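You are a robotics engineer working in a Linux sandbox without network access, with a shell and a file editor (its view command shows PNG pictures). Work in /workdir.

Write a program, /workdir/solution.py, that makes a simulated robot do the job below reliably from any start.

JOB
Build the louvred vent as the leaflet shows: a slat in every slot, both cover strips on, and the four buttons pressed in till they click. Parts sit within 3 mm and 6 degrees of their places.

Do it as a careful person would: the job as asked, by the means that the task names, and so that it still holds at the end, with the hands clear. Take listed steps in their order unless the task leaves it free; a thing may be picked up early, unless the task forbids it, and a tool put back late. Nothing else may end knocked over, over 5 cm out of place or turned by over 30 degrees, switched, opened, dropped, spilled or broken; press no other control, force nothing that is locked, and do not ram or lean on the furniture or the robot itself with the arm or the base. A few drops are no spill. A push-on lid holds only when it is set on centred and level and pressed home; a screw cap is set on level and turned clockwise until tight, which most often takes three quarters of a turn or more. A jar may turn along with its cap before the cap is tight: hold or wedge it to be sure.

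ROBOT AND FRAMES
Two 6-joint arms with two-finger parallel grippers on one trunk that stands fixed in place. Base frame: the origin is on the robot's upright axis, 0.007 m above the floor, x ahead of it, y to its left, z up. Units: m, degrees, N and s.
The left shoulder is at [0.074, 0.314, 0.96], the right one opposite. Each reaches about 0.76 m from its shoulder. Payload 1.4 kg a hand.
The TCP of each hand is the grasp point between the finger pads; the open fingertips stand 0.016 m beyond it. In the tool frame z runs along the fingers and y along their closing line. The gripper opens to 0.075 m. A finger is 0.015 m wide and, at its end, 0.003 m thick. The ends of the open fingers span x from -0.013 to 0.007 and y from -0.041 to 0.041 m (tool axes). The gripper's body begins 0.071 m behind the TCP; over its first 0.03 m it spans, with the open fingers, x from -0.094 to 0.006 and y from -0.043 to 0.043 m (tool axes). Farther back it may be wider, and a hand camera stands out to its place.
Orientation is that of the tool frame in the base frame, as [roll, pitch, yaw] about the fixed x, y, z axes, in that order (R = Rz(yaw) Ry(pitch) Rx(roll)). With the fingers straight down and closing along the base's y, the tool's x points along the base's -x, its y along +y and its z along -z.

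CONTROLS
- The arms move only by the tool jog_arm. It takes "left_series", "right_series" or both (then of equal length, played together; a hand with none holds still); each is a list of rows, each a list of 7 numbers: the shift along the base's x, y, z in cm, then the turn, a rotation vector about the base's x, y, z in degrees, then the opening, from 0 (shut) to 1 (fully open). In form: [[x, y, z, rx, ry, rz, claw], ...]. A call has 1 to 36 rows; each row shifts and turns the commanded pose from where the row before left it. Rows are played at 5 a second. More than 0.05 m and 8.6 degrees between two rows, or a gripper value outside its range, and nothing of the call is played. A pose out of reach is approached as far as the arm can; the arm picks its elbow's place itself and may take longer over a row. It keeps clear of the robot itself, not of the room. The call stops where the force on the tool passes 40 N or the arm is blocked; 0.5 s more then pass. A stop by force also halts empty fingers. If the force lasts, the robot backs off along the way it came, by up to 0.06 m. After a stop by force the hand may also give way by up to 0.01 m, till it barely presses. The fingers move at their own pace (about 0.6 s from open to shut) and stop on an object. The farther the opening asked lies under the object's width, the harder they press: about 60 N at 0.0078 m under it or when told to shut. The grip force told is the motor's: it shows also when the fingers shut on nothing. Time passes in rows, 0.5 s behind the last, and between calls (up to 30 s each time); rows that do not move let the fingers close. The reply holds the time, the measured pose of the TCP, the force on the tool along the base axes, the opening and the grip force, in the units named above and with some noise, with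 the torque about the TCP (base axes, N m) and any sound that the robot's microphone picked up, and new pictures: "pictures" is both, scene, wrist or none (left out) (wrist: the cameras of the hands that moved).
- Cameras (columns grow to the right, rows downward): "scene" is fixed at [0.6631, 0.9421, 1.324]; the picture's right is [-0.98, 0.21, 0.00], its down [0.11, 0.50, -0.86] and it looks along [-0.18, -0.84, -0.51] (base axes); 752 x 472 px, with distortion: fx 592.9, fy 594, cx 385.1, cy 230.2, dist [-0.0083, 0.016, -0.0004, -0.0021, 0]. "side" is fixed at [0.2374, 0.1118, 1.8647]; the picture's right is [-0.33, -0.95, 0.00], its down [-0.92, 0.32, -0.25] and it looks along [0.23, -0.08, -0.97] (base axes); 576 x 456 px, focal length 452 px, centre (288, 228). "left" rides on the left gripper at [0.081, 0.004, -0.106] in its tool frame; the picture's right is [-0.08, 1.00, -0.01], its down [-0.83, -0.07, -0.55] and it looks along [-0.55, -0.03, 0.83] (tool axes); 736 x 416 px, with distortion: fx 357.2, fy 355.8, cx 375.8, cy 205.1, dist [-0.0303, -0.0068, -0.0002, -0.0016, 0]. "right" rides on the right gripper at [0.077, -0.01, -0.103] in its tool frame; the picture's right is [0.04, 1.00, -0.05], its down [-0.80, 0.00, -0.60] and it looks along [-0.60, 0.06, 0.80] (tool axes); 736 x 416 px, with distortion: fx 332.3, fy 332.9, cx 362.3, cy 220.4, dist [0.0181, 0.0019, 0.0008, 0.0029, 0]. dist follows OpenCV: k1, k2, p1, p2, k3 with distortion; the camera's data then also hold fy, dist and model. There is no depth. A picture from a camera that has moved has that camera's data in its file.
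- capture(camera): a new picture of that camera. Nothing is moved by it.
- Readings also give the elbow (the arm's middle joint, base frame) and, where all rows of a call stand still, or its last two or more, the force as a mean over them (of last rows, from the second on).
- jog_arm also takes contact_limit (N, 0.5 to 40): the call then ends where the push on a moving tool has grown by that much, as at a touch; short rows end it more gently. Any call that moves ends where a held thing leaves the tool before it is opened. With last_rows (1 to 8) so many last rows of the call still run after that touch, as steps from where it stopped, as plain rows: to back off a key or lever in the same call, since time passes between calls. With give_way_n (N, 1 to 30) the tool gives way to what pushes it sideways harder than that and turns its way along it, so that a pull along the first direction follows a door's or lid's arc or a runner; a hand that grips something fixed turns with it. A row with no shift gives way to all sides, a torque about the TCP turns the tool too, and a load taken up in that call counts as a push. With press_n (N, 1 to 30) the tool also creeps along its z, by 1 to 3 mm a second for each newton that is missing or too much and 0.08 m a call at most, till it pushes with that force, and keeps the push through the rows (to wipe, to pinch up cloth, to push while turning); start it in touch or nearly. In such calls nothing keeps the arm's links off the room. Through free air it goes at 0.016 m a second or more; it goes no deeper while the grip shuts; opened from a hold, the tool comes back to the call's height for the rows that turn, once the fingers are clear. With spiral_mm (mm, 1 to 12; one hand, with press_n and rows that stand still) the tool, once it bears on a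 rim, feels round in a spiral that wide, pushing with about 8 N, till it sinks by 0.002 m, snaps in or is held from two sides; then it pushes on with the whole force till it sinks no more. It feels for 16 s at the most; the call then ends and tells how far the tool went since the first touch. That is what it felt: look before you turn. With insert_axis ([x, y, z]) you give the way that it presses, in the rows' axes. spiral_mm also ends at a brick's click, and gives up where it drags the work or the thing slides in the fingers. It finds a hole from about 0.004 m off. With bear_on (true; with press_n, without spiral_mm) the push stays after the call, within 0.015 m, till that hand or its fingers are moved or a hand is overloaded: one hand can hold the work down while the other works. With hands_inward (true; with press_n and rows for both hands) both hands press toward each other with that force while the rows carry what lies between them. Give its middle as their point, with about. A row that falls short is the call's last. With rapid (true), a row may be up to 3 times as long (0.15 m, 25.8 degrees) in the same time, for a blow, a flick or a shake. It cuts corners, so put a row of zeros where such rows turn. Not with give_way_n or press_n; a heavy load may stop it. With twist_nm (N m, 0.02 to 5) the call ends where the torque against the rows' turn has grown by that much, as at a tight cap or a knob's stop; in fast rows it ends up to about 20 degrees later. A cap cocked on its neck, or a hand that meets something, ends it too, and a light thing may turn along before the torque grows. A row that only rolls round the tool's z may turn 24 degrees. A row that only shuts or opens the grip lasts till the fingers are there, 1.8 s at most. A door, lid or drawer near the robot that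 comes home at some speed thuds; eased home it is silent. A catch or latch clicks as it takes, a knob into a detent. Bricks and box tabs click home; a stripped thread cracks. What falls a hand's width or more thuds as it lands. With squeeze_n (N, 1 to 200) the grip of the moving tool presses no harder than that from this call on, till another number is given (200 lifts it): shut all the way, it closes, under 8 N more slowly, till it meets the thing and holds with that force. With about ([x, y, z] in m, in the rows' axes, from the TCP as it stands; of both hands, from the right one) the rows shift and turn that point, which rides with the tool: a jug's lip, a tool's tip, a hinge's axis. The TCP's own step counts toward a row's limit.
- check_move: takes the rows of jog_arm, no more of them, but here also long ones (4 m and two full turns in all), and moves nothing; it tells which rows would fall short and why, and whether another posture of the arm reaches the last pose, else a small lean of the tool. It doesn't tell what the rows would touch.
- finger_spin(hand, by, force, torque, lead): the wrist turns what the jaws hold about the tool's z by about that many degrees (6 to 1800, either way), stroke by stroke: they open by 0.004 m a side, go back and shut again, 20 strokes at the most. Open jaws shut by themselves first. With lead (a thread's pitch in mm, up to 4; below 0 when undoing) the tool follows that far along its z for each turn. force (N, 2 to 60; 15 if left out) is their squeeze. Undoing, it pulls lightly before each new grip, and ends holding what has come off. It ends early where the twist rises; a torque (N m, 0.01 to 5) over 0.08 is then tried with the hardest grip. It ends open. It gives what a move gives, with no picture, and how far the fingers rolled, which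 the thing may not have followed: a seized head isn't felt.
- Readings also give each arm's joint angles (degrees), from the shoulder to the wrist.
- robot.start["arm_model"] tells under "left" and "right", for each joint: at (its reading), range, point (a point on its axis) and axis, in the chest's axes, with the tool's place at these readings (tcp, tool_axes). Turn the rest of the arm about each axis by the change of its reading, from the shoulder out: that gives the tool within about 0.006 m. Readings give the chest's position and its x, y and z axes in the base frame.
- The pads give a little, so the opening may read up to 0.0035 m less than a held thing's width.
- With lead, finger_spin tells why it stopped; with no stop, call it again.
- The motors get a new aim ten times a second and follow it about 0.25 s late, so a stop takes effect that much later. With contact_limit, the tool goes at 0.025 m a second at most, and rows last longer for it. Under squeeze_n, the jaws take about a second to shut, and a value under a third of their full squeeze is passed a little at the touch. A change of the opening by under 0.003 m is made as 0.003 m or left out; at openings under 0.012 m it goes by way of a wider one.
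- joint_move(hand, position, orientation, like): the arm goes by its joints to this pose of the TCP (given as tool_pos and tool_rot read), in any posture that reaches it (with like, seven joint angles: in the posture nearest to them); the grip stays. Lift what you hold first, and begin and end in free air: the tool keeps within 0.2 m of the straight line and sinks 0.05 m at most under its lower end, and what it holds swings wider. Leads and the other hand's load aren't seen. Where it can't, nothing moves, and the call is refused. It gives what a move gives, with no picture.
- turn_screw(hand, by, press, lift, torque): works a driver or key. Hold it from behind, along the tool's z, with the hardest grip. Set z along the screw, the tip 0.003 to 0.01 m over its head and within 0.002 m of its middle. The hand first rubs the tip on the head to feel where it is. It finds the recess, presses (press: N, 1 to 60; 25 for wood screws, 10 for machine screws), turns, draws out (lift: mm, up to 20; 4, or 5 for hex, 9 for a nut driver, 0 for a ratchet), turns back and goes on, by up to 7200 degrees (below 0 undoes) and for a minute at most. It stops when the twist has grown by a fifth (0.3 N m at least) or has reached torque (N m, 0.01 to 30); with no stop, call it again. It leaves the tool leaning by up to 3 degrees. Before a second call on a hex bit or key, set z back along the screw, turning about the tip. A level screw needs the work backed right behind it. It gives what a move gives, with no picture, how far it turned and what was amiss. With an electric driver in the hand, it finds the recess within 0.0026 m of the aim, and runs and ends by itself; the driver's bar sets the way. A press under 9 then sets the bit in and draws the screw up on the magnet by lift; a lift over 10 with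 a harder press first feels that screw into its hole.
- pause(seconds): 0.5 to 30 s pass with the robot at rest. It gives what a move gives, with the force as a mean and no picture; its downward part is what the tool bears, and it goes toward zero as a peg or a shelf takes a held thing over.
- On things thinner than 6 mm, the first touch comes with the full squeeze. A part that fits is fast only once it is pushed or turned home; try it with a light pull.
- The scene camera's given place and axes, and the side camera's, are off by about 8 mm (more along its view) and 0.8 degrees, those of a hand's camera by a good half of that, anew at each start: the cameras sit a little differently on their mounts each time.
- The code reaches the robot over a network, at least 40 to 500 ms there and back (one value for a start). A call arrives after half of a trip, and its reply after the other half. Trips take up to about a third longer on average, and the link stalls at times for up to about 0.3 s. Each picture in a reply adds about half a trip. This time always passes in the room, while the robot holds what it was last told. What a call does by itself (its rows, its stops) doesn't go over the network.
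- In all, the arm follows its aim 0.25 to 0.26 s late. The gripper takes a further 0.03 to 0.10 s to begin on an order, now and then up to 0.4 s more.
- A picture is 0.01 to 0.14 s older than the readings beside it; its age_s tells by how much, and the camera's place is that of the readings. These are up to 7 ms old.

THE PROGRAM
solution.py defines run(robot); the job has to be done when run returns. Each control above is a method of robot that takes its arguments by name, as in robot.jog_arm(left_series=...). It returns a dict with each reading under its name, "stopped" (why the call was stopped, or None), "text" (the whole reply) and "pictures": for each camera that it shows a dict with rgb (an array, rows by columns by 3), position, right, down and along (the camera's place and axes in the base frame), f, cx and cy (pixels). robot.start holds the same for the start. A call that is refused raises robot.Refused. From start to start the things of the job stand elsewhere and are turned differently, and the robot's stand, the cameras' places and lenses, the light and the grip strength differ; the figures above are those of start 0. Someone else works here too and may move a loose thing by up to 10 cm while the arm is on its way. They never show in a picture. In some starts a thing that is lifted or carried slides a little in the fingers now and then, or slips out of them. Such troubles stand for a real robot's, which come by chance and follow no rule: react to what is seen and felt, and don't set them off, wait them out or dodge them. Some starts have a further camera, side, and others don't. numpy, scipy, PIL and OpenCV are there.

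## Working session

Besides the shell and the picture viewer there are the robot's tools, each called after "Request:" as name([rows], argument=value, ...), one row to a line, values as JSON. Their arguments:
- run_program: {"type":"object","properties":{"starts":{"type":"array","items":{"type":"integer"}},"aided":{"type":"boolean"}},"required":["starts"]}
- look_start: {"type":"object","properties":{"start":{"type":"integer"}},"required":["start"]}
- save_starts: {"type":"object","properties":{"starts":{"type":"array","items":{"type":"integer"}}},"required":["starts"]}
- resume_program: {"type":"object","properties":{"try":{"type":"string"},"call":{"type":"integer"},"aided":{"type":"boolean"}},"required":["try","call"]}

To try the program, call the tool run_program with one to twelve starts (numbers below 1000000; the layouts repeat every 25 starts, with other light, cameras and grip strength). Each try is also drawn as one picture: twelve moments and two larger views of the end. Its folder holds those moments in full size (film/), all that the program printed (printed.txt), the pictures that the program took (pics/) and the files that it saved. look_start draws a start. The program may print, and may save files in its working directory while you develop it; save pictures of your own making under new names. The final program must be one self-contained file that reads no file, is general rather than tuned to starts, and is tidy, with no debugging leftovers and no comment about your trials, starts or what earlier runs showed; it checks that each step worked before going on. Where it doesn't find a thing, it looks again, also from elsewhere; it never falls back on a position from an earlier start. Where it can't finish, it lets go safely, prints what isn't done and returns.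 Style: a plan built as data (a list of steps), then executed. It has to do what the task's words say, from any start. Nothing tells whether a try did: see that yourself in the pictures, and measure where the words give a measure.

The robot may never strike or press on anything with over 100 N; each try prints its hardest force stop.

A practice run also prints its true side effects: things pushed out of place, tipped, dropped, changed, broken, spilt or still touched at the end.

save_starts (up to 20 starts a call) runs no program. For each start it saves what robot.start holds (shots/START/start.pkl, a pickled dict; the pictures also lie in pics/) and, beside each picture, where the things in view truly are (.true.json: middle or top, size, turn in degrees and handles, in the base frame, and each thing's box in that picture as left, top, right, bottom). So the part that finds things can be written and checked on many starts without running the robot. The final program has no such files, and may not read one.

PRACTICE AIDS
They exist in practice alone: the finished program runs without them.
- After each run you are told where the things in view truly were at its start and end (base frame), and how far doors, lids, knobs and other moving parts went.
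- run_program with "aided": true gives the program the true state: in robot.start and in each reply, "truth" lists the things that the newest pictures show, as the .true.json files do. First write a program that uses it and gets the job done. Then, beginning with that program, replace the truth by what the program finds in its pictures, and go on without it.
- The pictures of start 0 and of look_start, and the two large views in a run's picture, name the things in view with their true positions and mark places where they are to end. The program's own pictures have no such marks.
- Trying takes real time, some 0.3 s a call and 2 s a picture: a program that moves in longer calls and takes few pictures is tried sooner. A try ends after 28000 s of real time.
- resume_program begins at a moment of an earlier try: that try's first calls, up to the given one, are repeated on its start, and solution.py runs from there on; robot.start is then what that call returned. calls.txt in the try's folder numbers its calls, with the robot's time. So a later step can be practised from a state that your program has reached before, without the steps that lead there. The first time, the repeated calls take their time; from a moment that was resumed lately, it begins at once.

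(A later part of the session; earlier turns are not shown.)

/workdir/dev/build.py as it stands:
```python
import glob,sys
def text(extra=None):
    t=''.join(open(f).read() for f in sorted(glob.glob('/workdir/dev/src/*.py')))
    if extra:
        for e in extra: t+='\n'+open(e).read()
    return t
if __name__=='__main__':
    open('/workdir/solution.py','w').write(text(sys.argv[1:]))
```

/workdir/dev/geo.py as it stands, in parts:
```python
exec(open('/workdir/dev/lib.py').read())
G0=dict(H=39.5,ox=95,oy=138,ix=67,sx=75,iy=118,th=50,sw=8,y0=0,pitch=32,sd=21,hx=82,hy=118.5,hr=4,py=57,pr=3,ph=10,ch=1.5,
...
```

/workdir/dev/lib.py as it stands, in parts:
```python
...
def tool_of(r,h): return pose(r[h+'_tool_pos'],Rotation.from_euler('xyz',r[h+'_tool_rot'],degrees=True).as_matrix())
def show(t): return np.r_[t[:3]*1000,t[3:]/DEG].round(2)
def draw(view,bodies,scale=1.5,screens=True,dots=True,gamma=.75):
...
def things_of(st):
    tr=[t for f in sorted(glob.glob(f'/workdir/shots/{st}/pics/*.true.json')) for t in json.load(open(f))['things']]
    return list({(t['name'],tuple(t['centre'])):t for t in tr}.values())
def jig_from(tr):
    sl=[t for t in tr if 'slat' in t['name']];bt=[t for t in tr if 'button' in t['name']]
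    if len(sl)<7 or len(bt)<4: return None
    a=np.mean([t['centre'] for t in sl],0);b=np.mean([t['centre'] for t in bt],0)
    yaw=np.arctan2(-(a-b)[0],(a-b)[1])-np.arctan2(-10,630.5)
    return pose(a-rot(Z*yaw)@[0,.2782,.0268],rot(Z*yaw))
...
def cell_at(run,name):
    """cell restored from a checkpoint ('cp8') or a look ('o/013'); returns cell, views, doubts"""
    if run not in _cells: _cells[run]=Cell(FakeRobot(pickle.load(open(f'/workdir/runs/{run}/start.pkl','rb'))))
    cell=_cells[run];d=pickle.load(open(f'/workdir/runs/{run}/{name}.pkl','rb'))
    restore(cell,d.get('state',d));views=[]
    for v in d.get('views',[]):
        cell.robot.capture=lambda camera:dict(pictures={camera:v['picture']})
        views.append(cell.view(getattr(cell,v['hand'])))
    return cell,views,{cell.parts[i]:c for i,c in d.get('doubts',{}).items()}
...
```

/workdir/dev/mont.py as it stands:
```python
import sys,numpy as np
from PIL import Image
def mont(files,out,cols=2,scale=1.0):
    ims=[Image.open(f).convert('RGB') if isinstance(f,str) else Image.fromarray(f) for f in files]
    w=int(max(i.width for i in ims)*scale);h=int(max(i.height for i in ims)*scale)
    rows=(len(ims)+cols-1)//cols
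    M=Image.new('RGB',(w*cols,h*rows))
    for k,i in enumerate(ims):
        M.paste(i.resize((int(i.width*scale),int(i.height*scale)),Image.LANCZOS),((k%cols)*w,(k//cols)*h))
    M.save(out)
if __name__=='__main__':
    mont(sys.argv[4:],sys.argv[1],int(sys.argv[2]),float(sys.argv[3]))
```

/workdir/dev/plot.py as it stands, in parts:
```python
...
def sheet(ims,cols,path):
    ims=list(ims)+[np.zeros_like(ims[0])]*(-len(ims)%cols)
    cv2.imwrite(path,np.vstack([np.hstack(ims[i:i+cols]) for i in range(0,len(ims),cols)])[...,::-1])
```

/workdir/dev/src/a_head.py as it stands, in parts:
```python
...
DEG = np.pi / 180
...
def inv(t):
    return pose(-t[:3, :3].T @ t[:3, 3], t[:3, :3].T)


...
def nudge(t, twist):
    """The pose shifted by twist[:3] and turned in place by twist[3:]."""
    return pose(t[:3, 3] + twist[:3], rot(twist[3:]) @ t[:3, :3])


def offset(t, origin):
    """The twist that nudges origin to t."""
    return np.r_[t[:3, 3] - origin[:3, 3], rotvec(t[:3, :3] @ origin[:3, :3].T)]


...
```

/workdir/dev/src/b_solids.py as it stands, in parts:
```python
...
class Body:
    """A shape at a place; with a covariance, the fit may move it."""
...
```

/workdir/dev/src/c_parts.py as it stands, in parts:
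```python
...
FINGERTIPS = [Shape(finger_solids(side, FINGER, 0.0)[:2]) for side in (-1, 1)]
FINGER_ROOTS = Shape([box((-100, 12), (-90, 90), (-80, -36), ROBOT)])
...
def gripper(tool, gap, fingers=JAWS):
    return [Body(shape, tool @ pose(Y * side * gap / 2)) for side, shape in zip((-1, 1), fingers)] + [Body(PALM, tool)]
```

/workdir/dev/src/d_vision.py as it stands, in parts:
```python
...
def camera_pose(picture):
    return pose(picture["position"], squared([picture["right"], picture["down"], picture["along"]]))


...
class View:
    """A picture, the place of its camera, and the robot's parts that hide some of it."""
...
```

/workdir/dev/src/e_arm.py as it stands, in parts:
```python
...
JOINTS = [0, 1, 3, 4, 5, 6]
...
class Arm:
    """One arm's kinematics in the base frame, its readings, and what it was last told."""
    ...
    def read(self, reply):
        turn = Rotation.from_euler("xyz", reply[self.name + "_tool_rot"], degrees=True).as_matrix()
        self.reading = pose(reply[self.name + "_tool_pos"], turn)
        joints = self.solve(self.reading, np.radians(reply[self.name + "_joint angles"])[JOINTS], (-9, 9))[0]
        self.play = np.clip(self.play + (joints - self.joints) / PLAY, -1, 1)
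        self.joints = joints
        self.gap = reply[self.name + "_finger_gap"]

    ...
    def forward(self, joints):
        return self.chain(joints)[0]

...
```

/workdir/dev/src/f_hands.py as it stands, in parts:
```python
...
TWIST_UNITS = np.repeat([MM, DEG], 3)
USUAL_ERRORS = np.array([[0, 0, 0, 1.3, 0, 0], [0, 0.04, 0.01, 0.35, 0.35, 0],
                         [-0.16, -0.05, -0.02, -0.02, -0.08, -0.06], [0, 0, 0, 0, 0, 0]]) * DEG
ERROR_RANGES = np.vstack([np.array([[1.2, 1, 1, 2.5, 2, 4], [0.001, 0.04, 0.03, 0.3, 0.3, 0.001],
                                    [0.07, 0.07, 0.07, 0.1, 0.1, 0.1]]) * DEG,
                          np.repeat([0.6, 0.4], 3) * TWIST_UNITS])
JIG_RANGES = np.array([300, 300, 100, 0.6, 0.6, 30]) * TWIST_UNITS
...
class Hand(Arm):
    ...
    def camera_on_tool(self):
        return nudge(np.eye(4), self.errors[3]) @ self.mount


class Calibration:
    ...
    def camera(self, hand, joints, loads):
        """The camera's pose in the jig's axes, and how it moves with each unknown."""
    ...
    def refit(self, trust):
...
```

View /tmp/p.png

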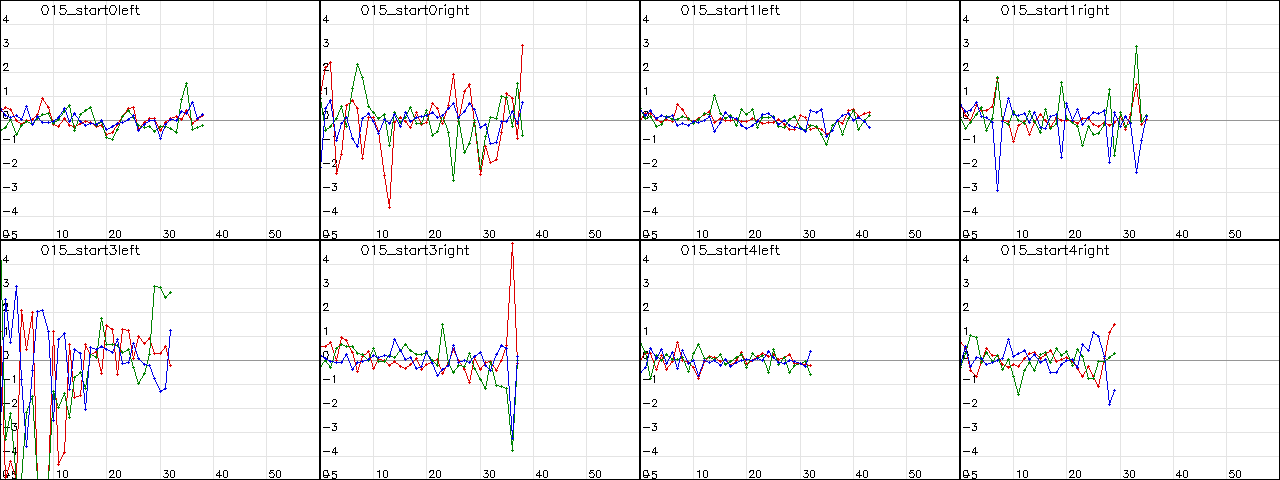

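```bash
cd /workdir && cat > /tmp/a9.py <<'E'
exec(open('/workdir/dev/lib.py').read())
from plot import *
ims=[]
for s in (0,1,3,4):
    run=f'015_start{s}';c,_,_=cell_at(run,'cp_end');cal=c.calibration;J=jig_from(things_of(s))
    R=ERROR_RANGES.copy();R[3]=np.repeat([8,1.5],3)*TWIST_UNITS
    cal.firmness=1/np.r_[JIG_RANGES,np.tile(R.ravel(),2)]**2
    for t in (1e4,1e4,1e3,100,20,20,20): cal.refit(t)
    print(s,'jig err',show(offset(cal.jig,J)))
    for i,h in enumerate(c.hands):
        S=c.robot.start;told=inv(tool_of(S,h.name))@camera_pose(S['pictures'][h.name])
        E=np.array([show(offset(seen@inv(h.camera_on_tool()),cal.camera(h,j,l)[0]@inv(h.camera_on_tool()))) for hh,j,l,seen,w in cal.sightings if hh is h])
        print(' ',h.name,'fingers',show(offset(h.mount,told)),'kin',show(offset(h.camera_on_tool(),told)),'twist',show(h.errors[3]),'sd',show(np.sqrt(np.diag(cal.covariance))[24+24*i:30+24*i])[:3],'rms',np.sqrt((E**2).mean(0))[:3])
        if (s,i) in ((0,1),(3,0),(3,1),(1,0)):
            v=View(S['pictures'][h.name],h.palette,h.mount,None,[Body(FINGER_ROOTS, inv(told))]);ims.append(draw(v,gripper(np.eye(4),.075,FINGERTIPS)[:2],1.0,screens=False)[:416,:736])
ims=[cv2.resize(i,(736,416)) for i in ims]
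sheet(ims,2,'/tmp/p.png')
E
python3 /tmp/a9.py | sed 's/  */ /g'
```

```text
0 jig err [-9.78 -2.5 -6.5 -0.13 0.91 -0.66]
 left fingers [ 2.47 1.81 -4.1 -0.03 -0.07 -0. ] kin [ 2.27 3.73 -5.09 0.13 -0.27 0.9 ] twist [-0.47 0.29 -1.3 0.16 -0.2 0.9 ] sd [0.19 1.08 0.22] rms [0.32 0.44 0.27]
 right fingers [ 5.56 3.09 -0.23 -0.06 0.03 -0.04] kin [ 5.67 3.43 0.9 -0.14 -0.49 -0.16] twist [-0.81 0.66 0.37 -0.08 -0.52 -0.12] sd [0.24 1.09 0.3 ] rms [1.41 0.91 0.54]
1 jig err [ 4.68 8.79 -9.65 0.07 0.95 0.78]
 left fingers [-2.95 -2.28 3.65 -0.11 -0.03 0.04] kin [-3.31 -2.76 3.06 -0.35 -0.19 0.1 ] twist [-0.65 -0.15 -0.78 -0.24 -0.17 0.06] sd [0.21 1.09 0.24] rms [0.25 0.34 0.27]
 right fingers [-3.96 -1.92 6.6 0.08 -0.09 0.03] kin [-4.59 -1.38 6.01 0.12 -0.5 0.19] twist [-1.33 0.26 -1.14 0.05 -0.41 0.15] sd [0.28 1.09 0.26] rms [0.5 0.75 0.83]
3 jig err [-3.85 14.35 -6.29 0.1 0.74 1.59]
 left fingers [-4.07 -1.46 5.08 0.07 0.08 -0.01] kin [-3.6 -3.35 5.63 0.25 0.49 -0.08] twist [ 1.17 -2.11 1.08 0.18 0.41 -0.07] sd [0.41 1.15 0.55] rms [3.99 3. 1.39]
 right fingers [ 1.87 2.68 -5.39 0.06 0.03 -0.11] kin [ 2.16 3.43 -6.93 0.16 -0.14 0.26] twist [-0.04 0.01 -1.79 0.1 -0.17 0.37] sd [0.29 1.08 0.29] rms [0.86 0.83 0.62]
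4 jig err [-1.43 12.09 -9.81 0.08 0.99 1.15]
 left fingers [-0.76 -4.31 3.46 -0.2 0.08 0.26] kin [-1.6 -3.73 2.32 -0.3 0.35 0.78] twist [-0.25 0.02 -0.74 -0.09 0.27 0.52] sd [0.24 1.1 0.27] rms [0.26 0.33 0.25]
 right fingers [-4.73 3.46 5.29 0.22 -0.02 -0.21] kin [-4.6 4.29 4.29 0.52 -0.18 -0.16] twist [-0.14 0.25 -1.21 0.3 -0.16 0.05] sd [0.24 1.09 0.34] rms [0.52 0.5 0.57]
```

View /tmp/p.png

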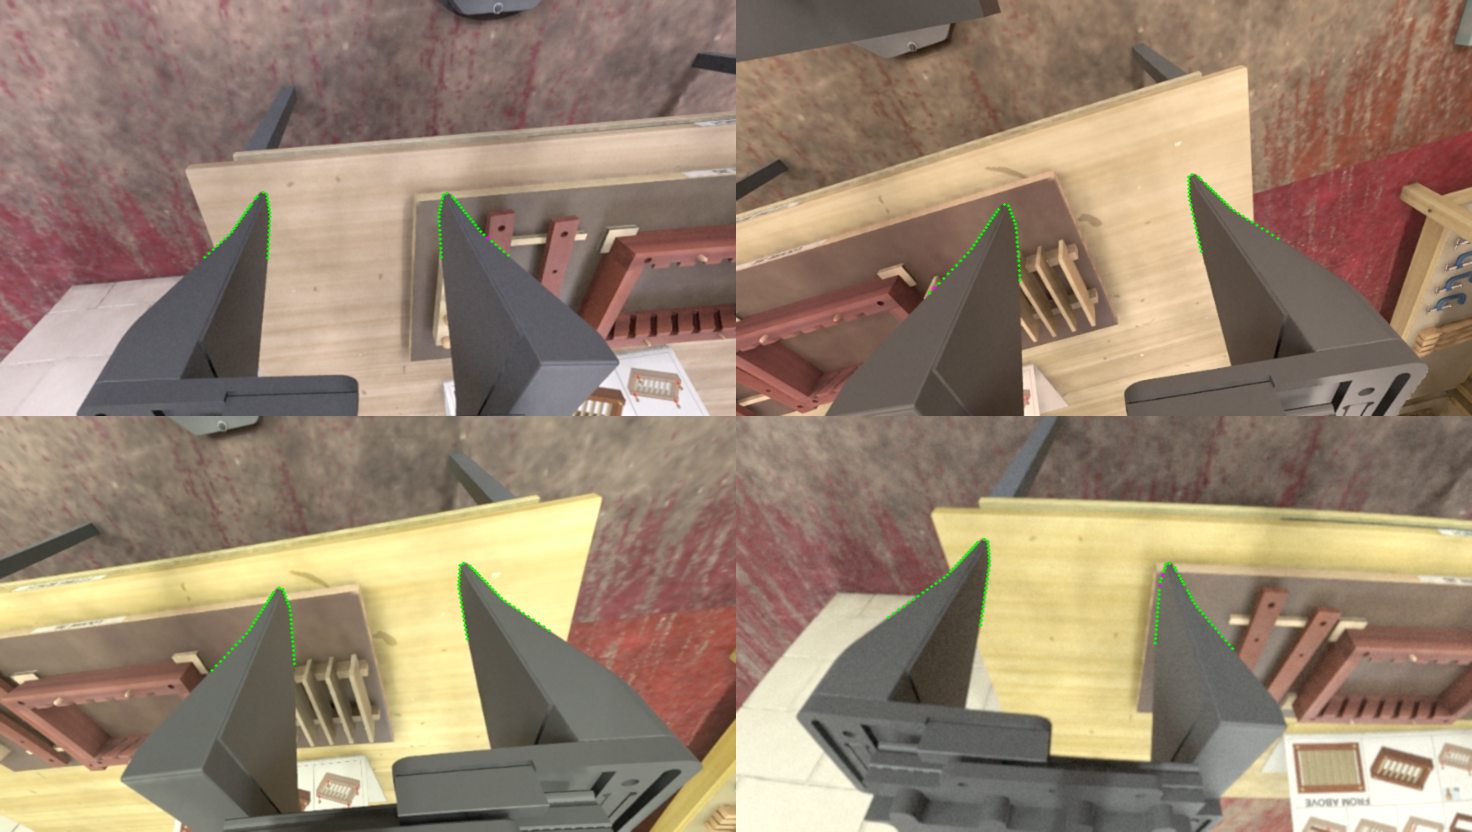

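```bash
cd /workdir && cat > /tmp/a10.py <<'E'
exec(open('/workdir/dev/lib.py').read())
from scipy.optimize import least_squares
for s,i in ((3,0),(0,1),(1,1),(4,1)):
    run=f'015_start{s}';c,_,_=cell_at(run,'cp_end');cal=c.calibration;J=jig_from(things_of(s));h=c.hands[i]
    S=[x for x in cal.sightings if x[0] is h];Ls=[np.linalg.cholesky(x[4]).T for x in S]
    for name in ('none','base','gain','load','all'):
        sd=np.r_[ERROR_RANGES.ravel(),(np.repeat([20,3],3) if name in('base','all') else np.repeat([.01,.001],3))*TWIST_UNITS,np.ones(6)*(.03 if name in('gain','all') else 1e-6)]
        if name in('load','all'): sd[6:18]*=8;sd[11]=3*DEG
        x0=np.r_[USUAL_ERRORS.ravel(),np.zeros(12)]
        def pred(x,j,l): return inv(nudge(cal.jig,x[24:30]))@h.forward(j+(x[:18].reshape(3,6)*l).sum(0)+x[30:36]*(j-np.radians([0,40,80,20,90,0])))@nudge(np.eye(4),x[18:24])
        def f(u):
            x=x0+u*sd
            return np.r_[u,np.concatenate([L@offset(seen,pred(x,j,l)@h.mount) for L,(_,j,l,seen,w) in zip(Ls,S)])]
        r=least_squares(f,np.zeros(36),loss='soft_l1',f_scale=2,max_nfev=25);x=x0+r.x*sd
        E=np.array([show(offset(seen@inv(h.mount),pred(x,j,l))) for _,j,l,seen,w in S])
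        print(s,h.name,name,round(r.cost),'rms',np.sqrt((E**2).mean(0)),'off',np.degrees(x[:6]).round(1),*(['base',show(x[24:30])] if name in('base','all') else []),*(['gain%',(x[30:]*100).round(1)] if name in('gain','all') else []),*(['load',np.degrees(x[6:18]).round(2)] if name in('load','all') else []))
E
python3 /tmp/a10.py | sed 's/  */ /g'
```

```text
3 left none 651 rms [3.7 2.92 1. 0.21 0.46 0.58] off [-1.9 5.3 -5.4 6.8 -0.8 1.4]
3 left base 634 rms [3.04 2.9 0.98 0.22 0.49 0.56] off [-0.6 6.8 -6.8 6.9 -0.9 1.5] base [ -0.51 -12.91 0.38 -0.27 -0.24 -1.16]
3 left gain 539 rms [2.46 2.84 1. 0.21 0.42 0.44] off [-2. 4.3 -4.9 6. -1.1 1.2] gain% [ 3.1 -2.2 -0.4 1.1 -0.9 0.2]
3 left load 633 rms [3.7 2.94 0.93 0.22 0.47 0.56] off [-1.8 5.6 -6.4 6.9 -1. 1.3] load [ 0. -0.1 0.19 0.92 1.48 2.34 -0.37 0.01 0.09 0.21 0.1 0.17]
3 left all 480 rms [2.46 2.8 0.85 0.23 0.33 0.41] off [-0.8 1.1 -1.4 5.3 -1.4 1.3] base [ -8.79 -12.98 9.03 -0.35 -0.5 -1.28] gain% [ 4.1 -3.3 -0.2 2.6 -0.8 0.3] load [ 0. 0.13 -0.46 2.9 3.57 1.88 -0.62 0.03 0.14 -0.1 -0.01 0.15]
0 right none 196 rms [1.37 0.92 0.55 0.08 0.19 0.09] off [-0.4 2.2 -2.9 5.3 0.4 -0.6]
0 right base 175 rms [1.44 0.76 0.49 0.08 0.15 0.1 ] off [-0.2 1.4 -2.5 5.3 0.4 -0.9] base [-3.49 0.9 0.67 -0.17 -0. 0.46]
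0 right gain 143 rms [1.21 0.53 0.52 0.08 0.14 0.08] off [-0.2 2.2 -2.1 4.9 0.3 -0.7] gain% [-0.8 -0.6 -0.6 0.4 -0.5 0.1]
0 right load 188 rms [1.38 0.88 0.54 0.08 0.19 0.09] off [-0.4 2.3 -3.2 5.3 0.4 -0.6] load [ 0. -0. 0.11 0.3 1.68 1.9 -0.14 -0.02 0.02 0.01 -0.08 -0.02]
0 right all 117 rms [1.05 0.55 0.57 0.06 0.11 0.08] off [-0.1 0.9 -1.7 5.2 0.4 -1. ] base [-1.06 0.09 1. -0.19 -0.1 0.42] gain% [-0.7 -2.1 -1.3 -0.2 0.1 0. ] load [ 0. 0.12 -0.16 0.47 1.86 -0.32 -0.13 -0.03 0.02 0.03 -0.04 0. ]
1 right none 98 rms [0.47 0.75 0.81 0.06 0.1 0.12] off [ 0.8 -0.3 0.4 -3.7 0. 1.3]
1 right base 88 rms [0.4 0.77 0.72 0.05 0.08 0.12] off [ 0.3 0.1 0.2 -3.8 0.1 1.2] base [ 3.03 -5.15 -3.41 -0.23 0.11 -0.47]
1 right gain 87 rms [0.45 0.67 0.73 0.06 0.1 0.1 ] off [ 0.9 0.2 0.7 -3.9 -0. 1.2] gain% [-0.3 0.4 -0.3 0.2 -0.2 0.2]
1 right load 94 rms [0.43 0.73 0.83 0.06 0.1 0.12] off [ 0.8 -0.2 0. -3.7 0. 1.3] load [-0. 0.05 0.12 0.17 0.71 -1.75 -0.1 0.02 -0.01 -0.01 -0.03 0. ]
1 right all 77 rms [0.39 0.69 0.64 0.05 0.08 0.1 ] off [ 0.3 1.6 -0.2 -3.9 0. 1.2] base [ 3.58 -5.19 -3.18 -0.18 0.04 -0.52] gain% [-0.4 1.4 -0.3 0.1 -0.1 0.2] load [-0. -0.07 0.14 0.13 0.61 1.09 -0.1 0. 0.01 -0.02 -0.04 -0.01]
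4 right none 60 rms [0.51 0.49 0.6 0.09 0.08 0.09] off [ 1. -0.3 0.7 -3.1 -0.8 0.5]
4 right base 50 rms [0.48 0.49 0.55 0.05 0.05 0.09] off [ 0.4 -0.5 0.5 -3.1 -0.8 0.5] base [ 6.58 -4.31 4.49 0.19 -0.66 -0.63]
4 right gain 53 rms [0.48 0.45 0.51 0.08 0.08 0.08] off [ 0.9 0.3 0.9 -3. -0.9 0.4] gain% [ 0.3 0.6 -0.4 -0.2 -0.3 0. ]
4 right load 58 rms [0.51 0.48 0.6 0.09 0.07 0.09] off [ 1. -0.3 0.7 -3.1 -0.8 0.5] load [-0. 0.07 0.02 0.38 1.15 0.25 -0.12 -0.01 -0.01 -0.01 0. -0.02]
4 right all 41 rms [0.44 0.45 0.41 0.05 0.05 0.08] off [ 0.4 0.9 0.4 -3.2 -0.9 0.5] base [ 5.6 -4.45 3.22 0.17 -0.57 -0.65] gain% [ 0.2 1.6 -0.3 -0.2 -0.3 -0. ] load [-0. -0.07 0.1 -0. 0.97 -0.27 -0.13 -0.03 0. -0.04 -0.02 -0.01]
```

```bash
cd /workdir && grep "look.*left" runs/015_start3/dev.txt | sed 's/  */ /g; s/\[ /[/g; s/ \]/]/g' | head -24; python3 - <<'E'
exec(open('/workdir/dev/lib.py').read())
for s in (0,1,3,4):
    S=pickle.load(open(f'/workdir/runs/015_start{s}/start.pkl','rb'))
    for n in('left','right'):
        p=S['pictures'][n];a=Arm(n,S)
        print(s,n,p['rgb'].shape,{k:v for k,v in p.items() if k in('f','fy','cx','cy','dist','model')},'fk-read',show(offset(a.forward(np.radians(S[n+'_joint angles'])[JOINTS]),a.reading)))
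E
```

```text
[7 14s] look 1 left 1577 0.69 [-16.17 -7.94 2.63 -0.13 0.76 -1.55]
[9 18s] look 2 left 920 0.74 [-0.5 2.66 -1.68 0.45 -0.76 0.1]
[11 21s] look 3 left 1055 0.69 [-3.74 -0.2 -2.53 -0.69 -0.47 0.]
[13 26s] look 4 left 1421 0.35 [-1.43 0.25 -1.28 0.13 0.12 0.59]
[15 29s] look 5 left 1354 0.37 [2.35 -0.86 -1.19 0.44 -0.27 0.11]
[36 75s] look 14 left 1468 0.34 [-0.16 0.99 0.14 0.17 -0.17 -0.28]
[37 75s] look 15 left 1462 0.43 [1.59 2.32 -0.42 0.69 -0.14 0.39]
[45 102s] look 16 left 929 0.41 [-0.06 2.3 0.28 0.4 -0.71 -0.18]
[55 125s] look 17 left 706 0.7 [-3.23 -4.54 -1.23 -0.1 0.12 -1.24]
[60 139s] look 18 left 741 0.41 [0.96 1.81 0.59 0.43 -0.96 -0.09]
[70 162s] look 19 left 872 0.41 [0.12 2.82 -0.04 0.9 -0.18 -0.28]
[78 182s] look 20 left 700 0.72 [-2.43 -3.3 -0.96 -0.02 -0.01 -1.01]
[86 199s] look 21 left 798 0.72 [-3.28 -1.08 -0.65 0.24 0.26 -0.85]
[98 224s] look 24 left 1449 0.35 [1.98 -0.94 -1.19 0.08 -0.2 0.22]
[99 224s] look 25 left 1412 0.43 [2.57 4.37 -4.54 0.32 -0.75 0.53]
[109 250s] look 26 left 937 0.41 [2.6 0.28 -0.02 0.94 -0.21 0.21]
[117 269s] look 27 left 649 0.73 [2.23 1.86 -0.48 0.44 -0.67 0.46]
[126 294s] look 28 left 837 0.75 [1.87 1.6 -0.51 0.22 -0.6 0.32]
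[128 299s] look 29 left 1308 0.4 [0.89 1.02 -0.27 0.12 -0.46 0.96]
[140 325s] look 30 left 1000 0.33 [-0.37 2.7 0.69 1.03 -0.06 -0.52]
[148 345s] look 31 left 688 0.75 [2.36 1.42 -0.45 0.15 -0.54 0.39]
[158 363s] look 32 left 794 0.76 [2.02 1.37 -0.59 0.07 -0.44 0.32]
[160 368s] look 33 left 1208 0.49 [-0.18 1.84 -1.39 -0.05 -0.72 0.5]
[172 394s] look 34 left 1018 0.35 [3.84 0.69 0.03 1.55 0.24 0.29]
0 left (416, 736, 3) {'f': 357.2, 'cx': 375.8, 'cy': 205.1, 'fy': 355.8, 'dist': array([-0.03, -0.01, -0.  , -0.  ,  0.  ]), 'model': 'radial'} fk-read [-0.12  0.06 -0.21  0.02  0.08 -0.08]
0 right (416, 736, 3) {'f': 332.3, 'cx': 362.3, 'cy': 220.4, 'fy': 332.9, 'dist': array([0.02, 0.  , 0.  , 0.  , 0.  ]), 'model': 'radial'} fk-read [ 0.02 -0.18  0.04 -0.   -0.   -0.09]
1 left (416, 736, 3) {'f': 326.7, 'cx': 379.8, 'cy': 200.6, 'fy': 327.2, 'dist': array([-0.03,  0.01, -0.  ,  0.  ,  0.  ]), 'model': 'radial'} fk-read [-0.07  0.39  0.37  0.02  0.02  0.01]
1 right (416, 736, 3) {'f': 321.0, 'cx': 346.7, 'cy': 200.4, 'fy': 320.9, 'dist': array([-0.02,  0.01,  0.  ,  0.  ,  0.  ]), 'model': 'radial'} fk-read [ 0.01 -0.28  0.14 -0.08 -0.03 -0.09]
3 left (416, 736, 3) {'f': 312.6, 'cx': 365.8, 'cy': 208.7, 'fy': 312.7, 'dist': array([ 0.03,  0.01, -0.  , -0.  ,  0.  ]), 'model': 'radial'} fk-read [-0.18  0.85  0.38  0.07 -0.06  0.03]
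3 right (416, 736, 3) {'f': 347.1, 'cx': 373.6, 'cy': 201.7, 'fy': 346.3, 'dist': array([-0.04, -0.01, -0.  ,  0.  ,  0.  ]), 'model': 'radial'} fk-read [-0.2   0.23 -0.04 -0.01 -0.03  0.02]
4 left (416, 736, 3) {'f': 321.6, 'cx': 351.0, 'cy': 195.5, 'fy': 320.1, 'dist': array([-0.02,  0.01,  0.  ,  0.  ,  0.  ]), 'model': 'radial'} fk-read [-0.28  0.53 -0.03  0.   -0.02  0.01]
4 right (416, 736, 3) {'f': 330.3, 'cx': 372.4, 'cy': 198.6, 'fy': 330.4, 'dist': array([ 0.03, -0.02, -0.  , -0.  ,  0.  ]), 'model': 'radial'} fk-read [-0.02  0.28  0.09  0.02  0.04 -0.  ]
```

```bash
cd /workdir && python3 dev/mont.py /tmp/m.png 2 1 runs/015_start3/o/{001l,003l,004l,014l}.jpg
```

```text
(no output)
```

View /tmp/m.png

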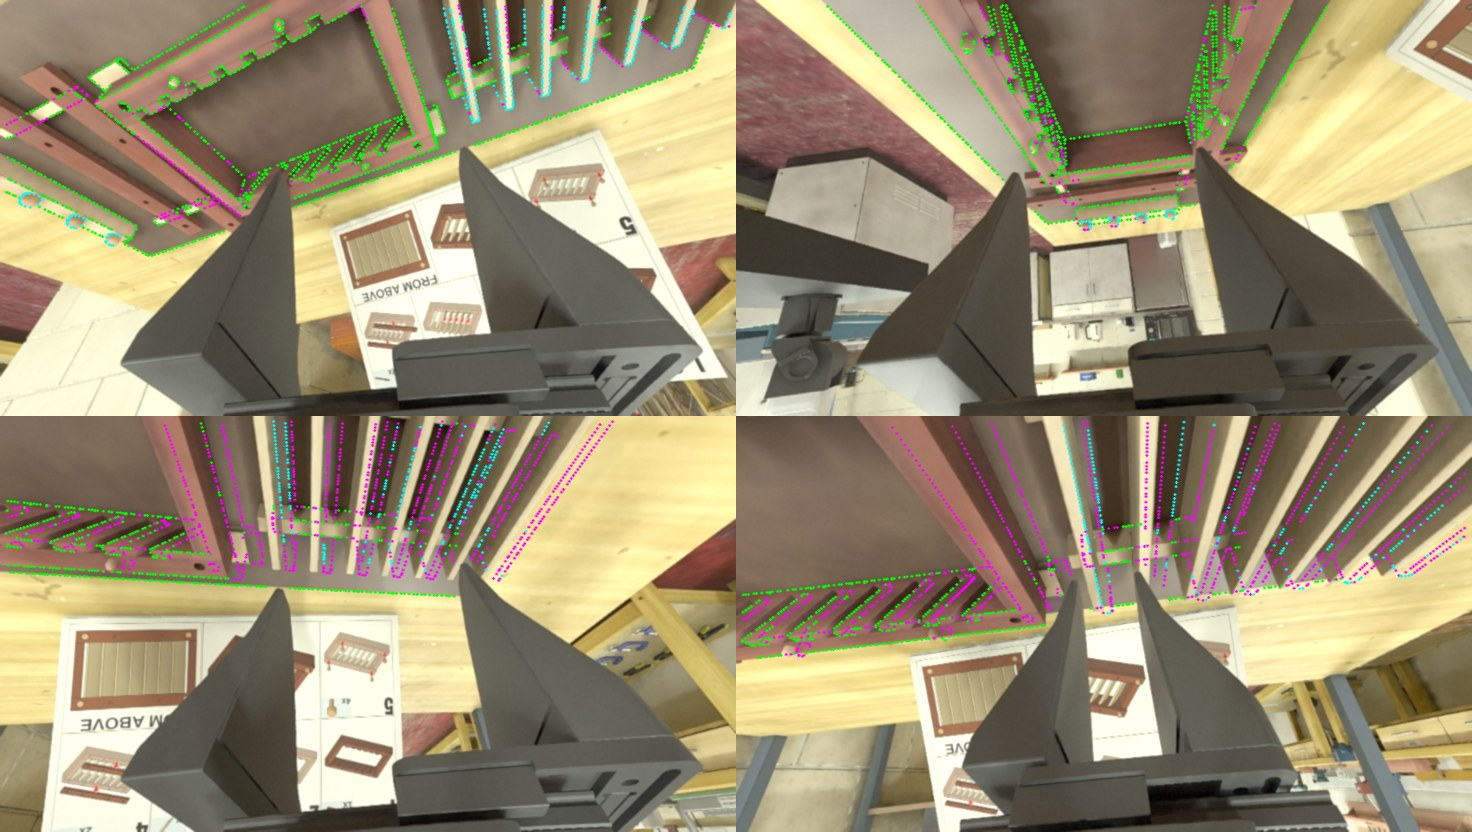

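```bash
cd /workdir && wc -l dev/src/*.py && cat dev/cfg.txt && ls runs | tail -20
```

```text
   79 dev/src/a_head.py
  130 dev/src/b_solids.py
  140 dev/src/c_parts.py
  282 dev/src/d_vision.py
   73 dev/src/d_wsearch.py
  111 dev/src/e_arm.py
  117 dev/src/f_hands.py
  310 dev/src/g_cell.py
   35 dev/src/h_survey.py
  121 dev/src/h_take.py
  151 dev/src/i_slats.py
  108 dev/src/j_strips.py
   98 dev/src/k_buttons.py
   41 dev/src/z_plan.py
 1796 total
dict(extra='x_fine.py')
007_start2
007_start5
007_start7
008_start5
009_start5
010_start5
011_start5
012_start5
013_start5
014_start0
014_start10
014_start2
014_start7
015_start0
015_start1
015_start3
015_start4
016_start4
017_start4
018_start4
```

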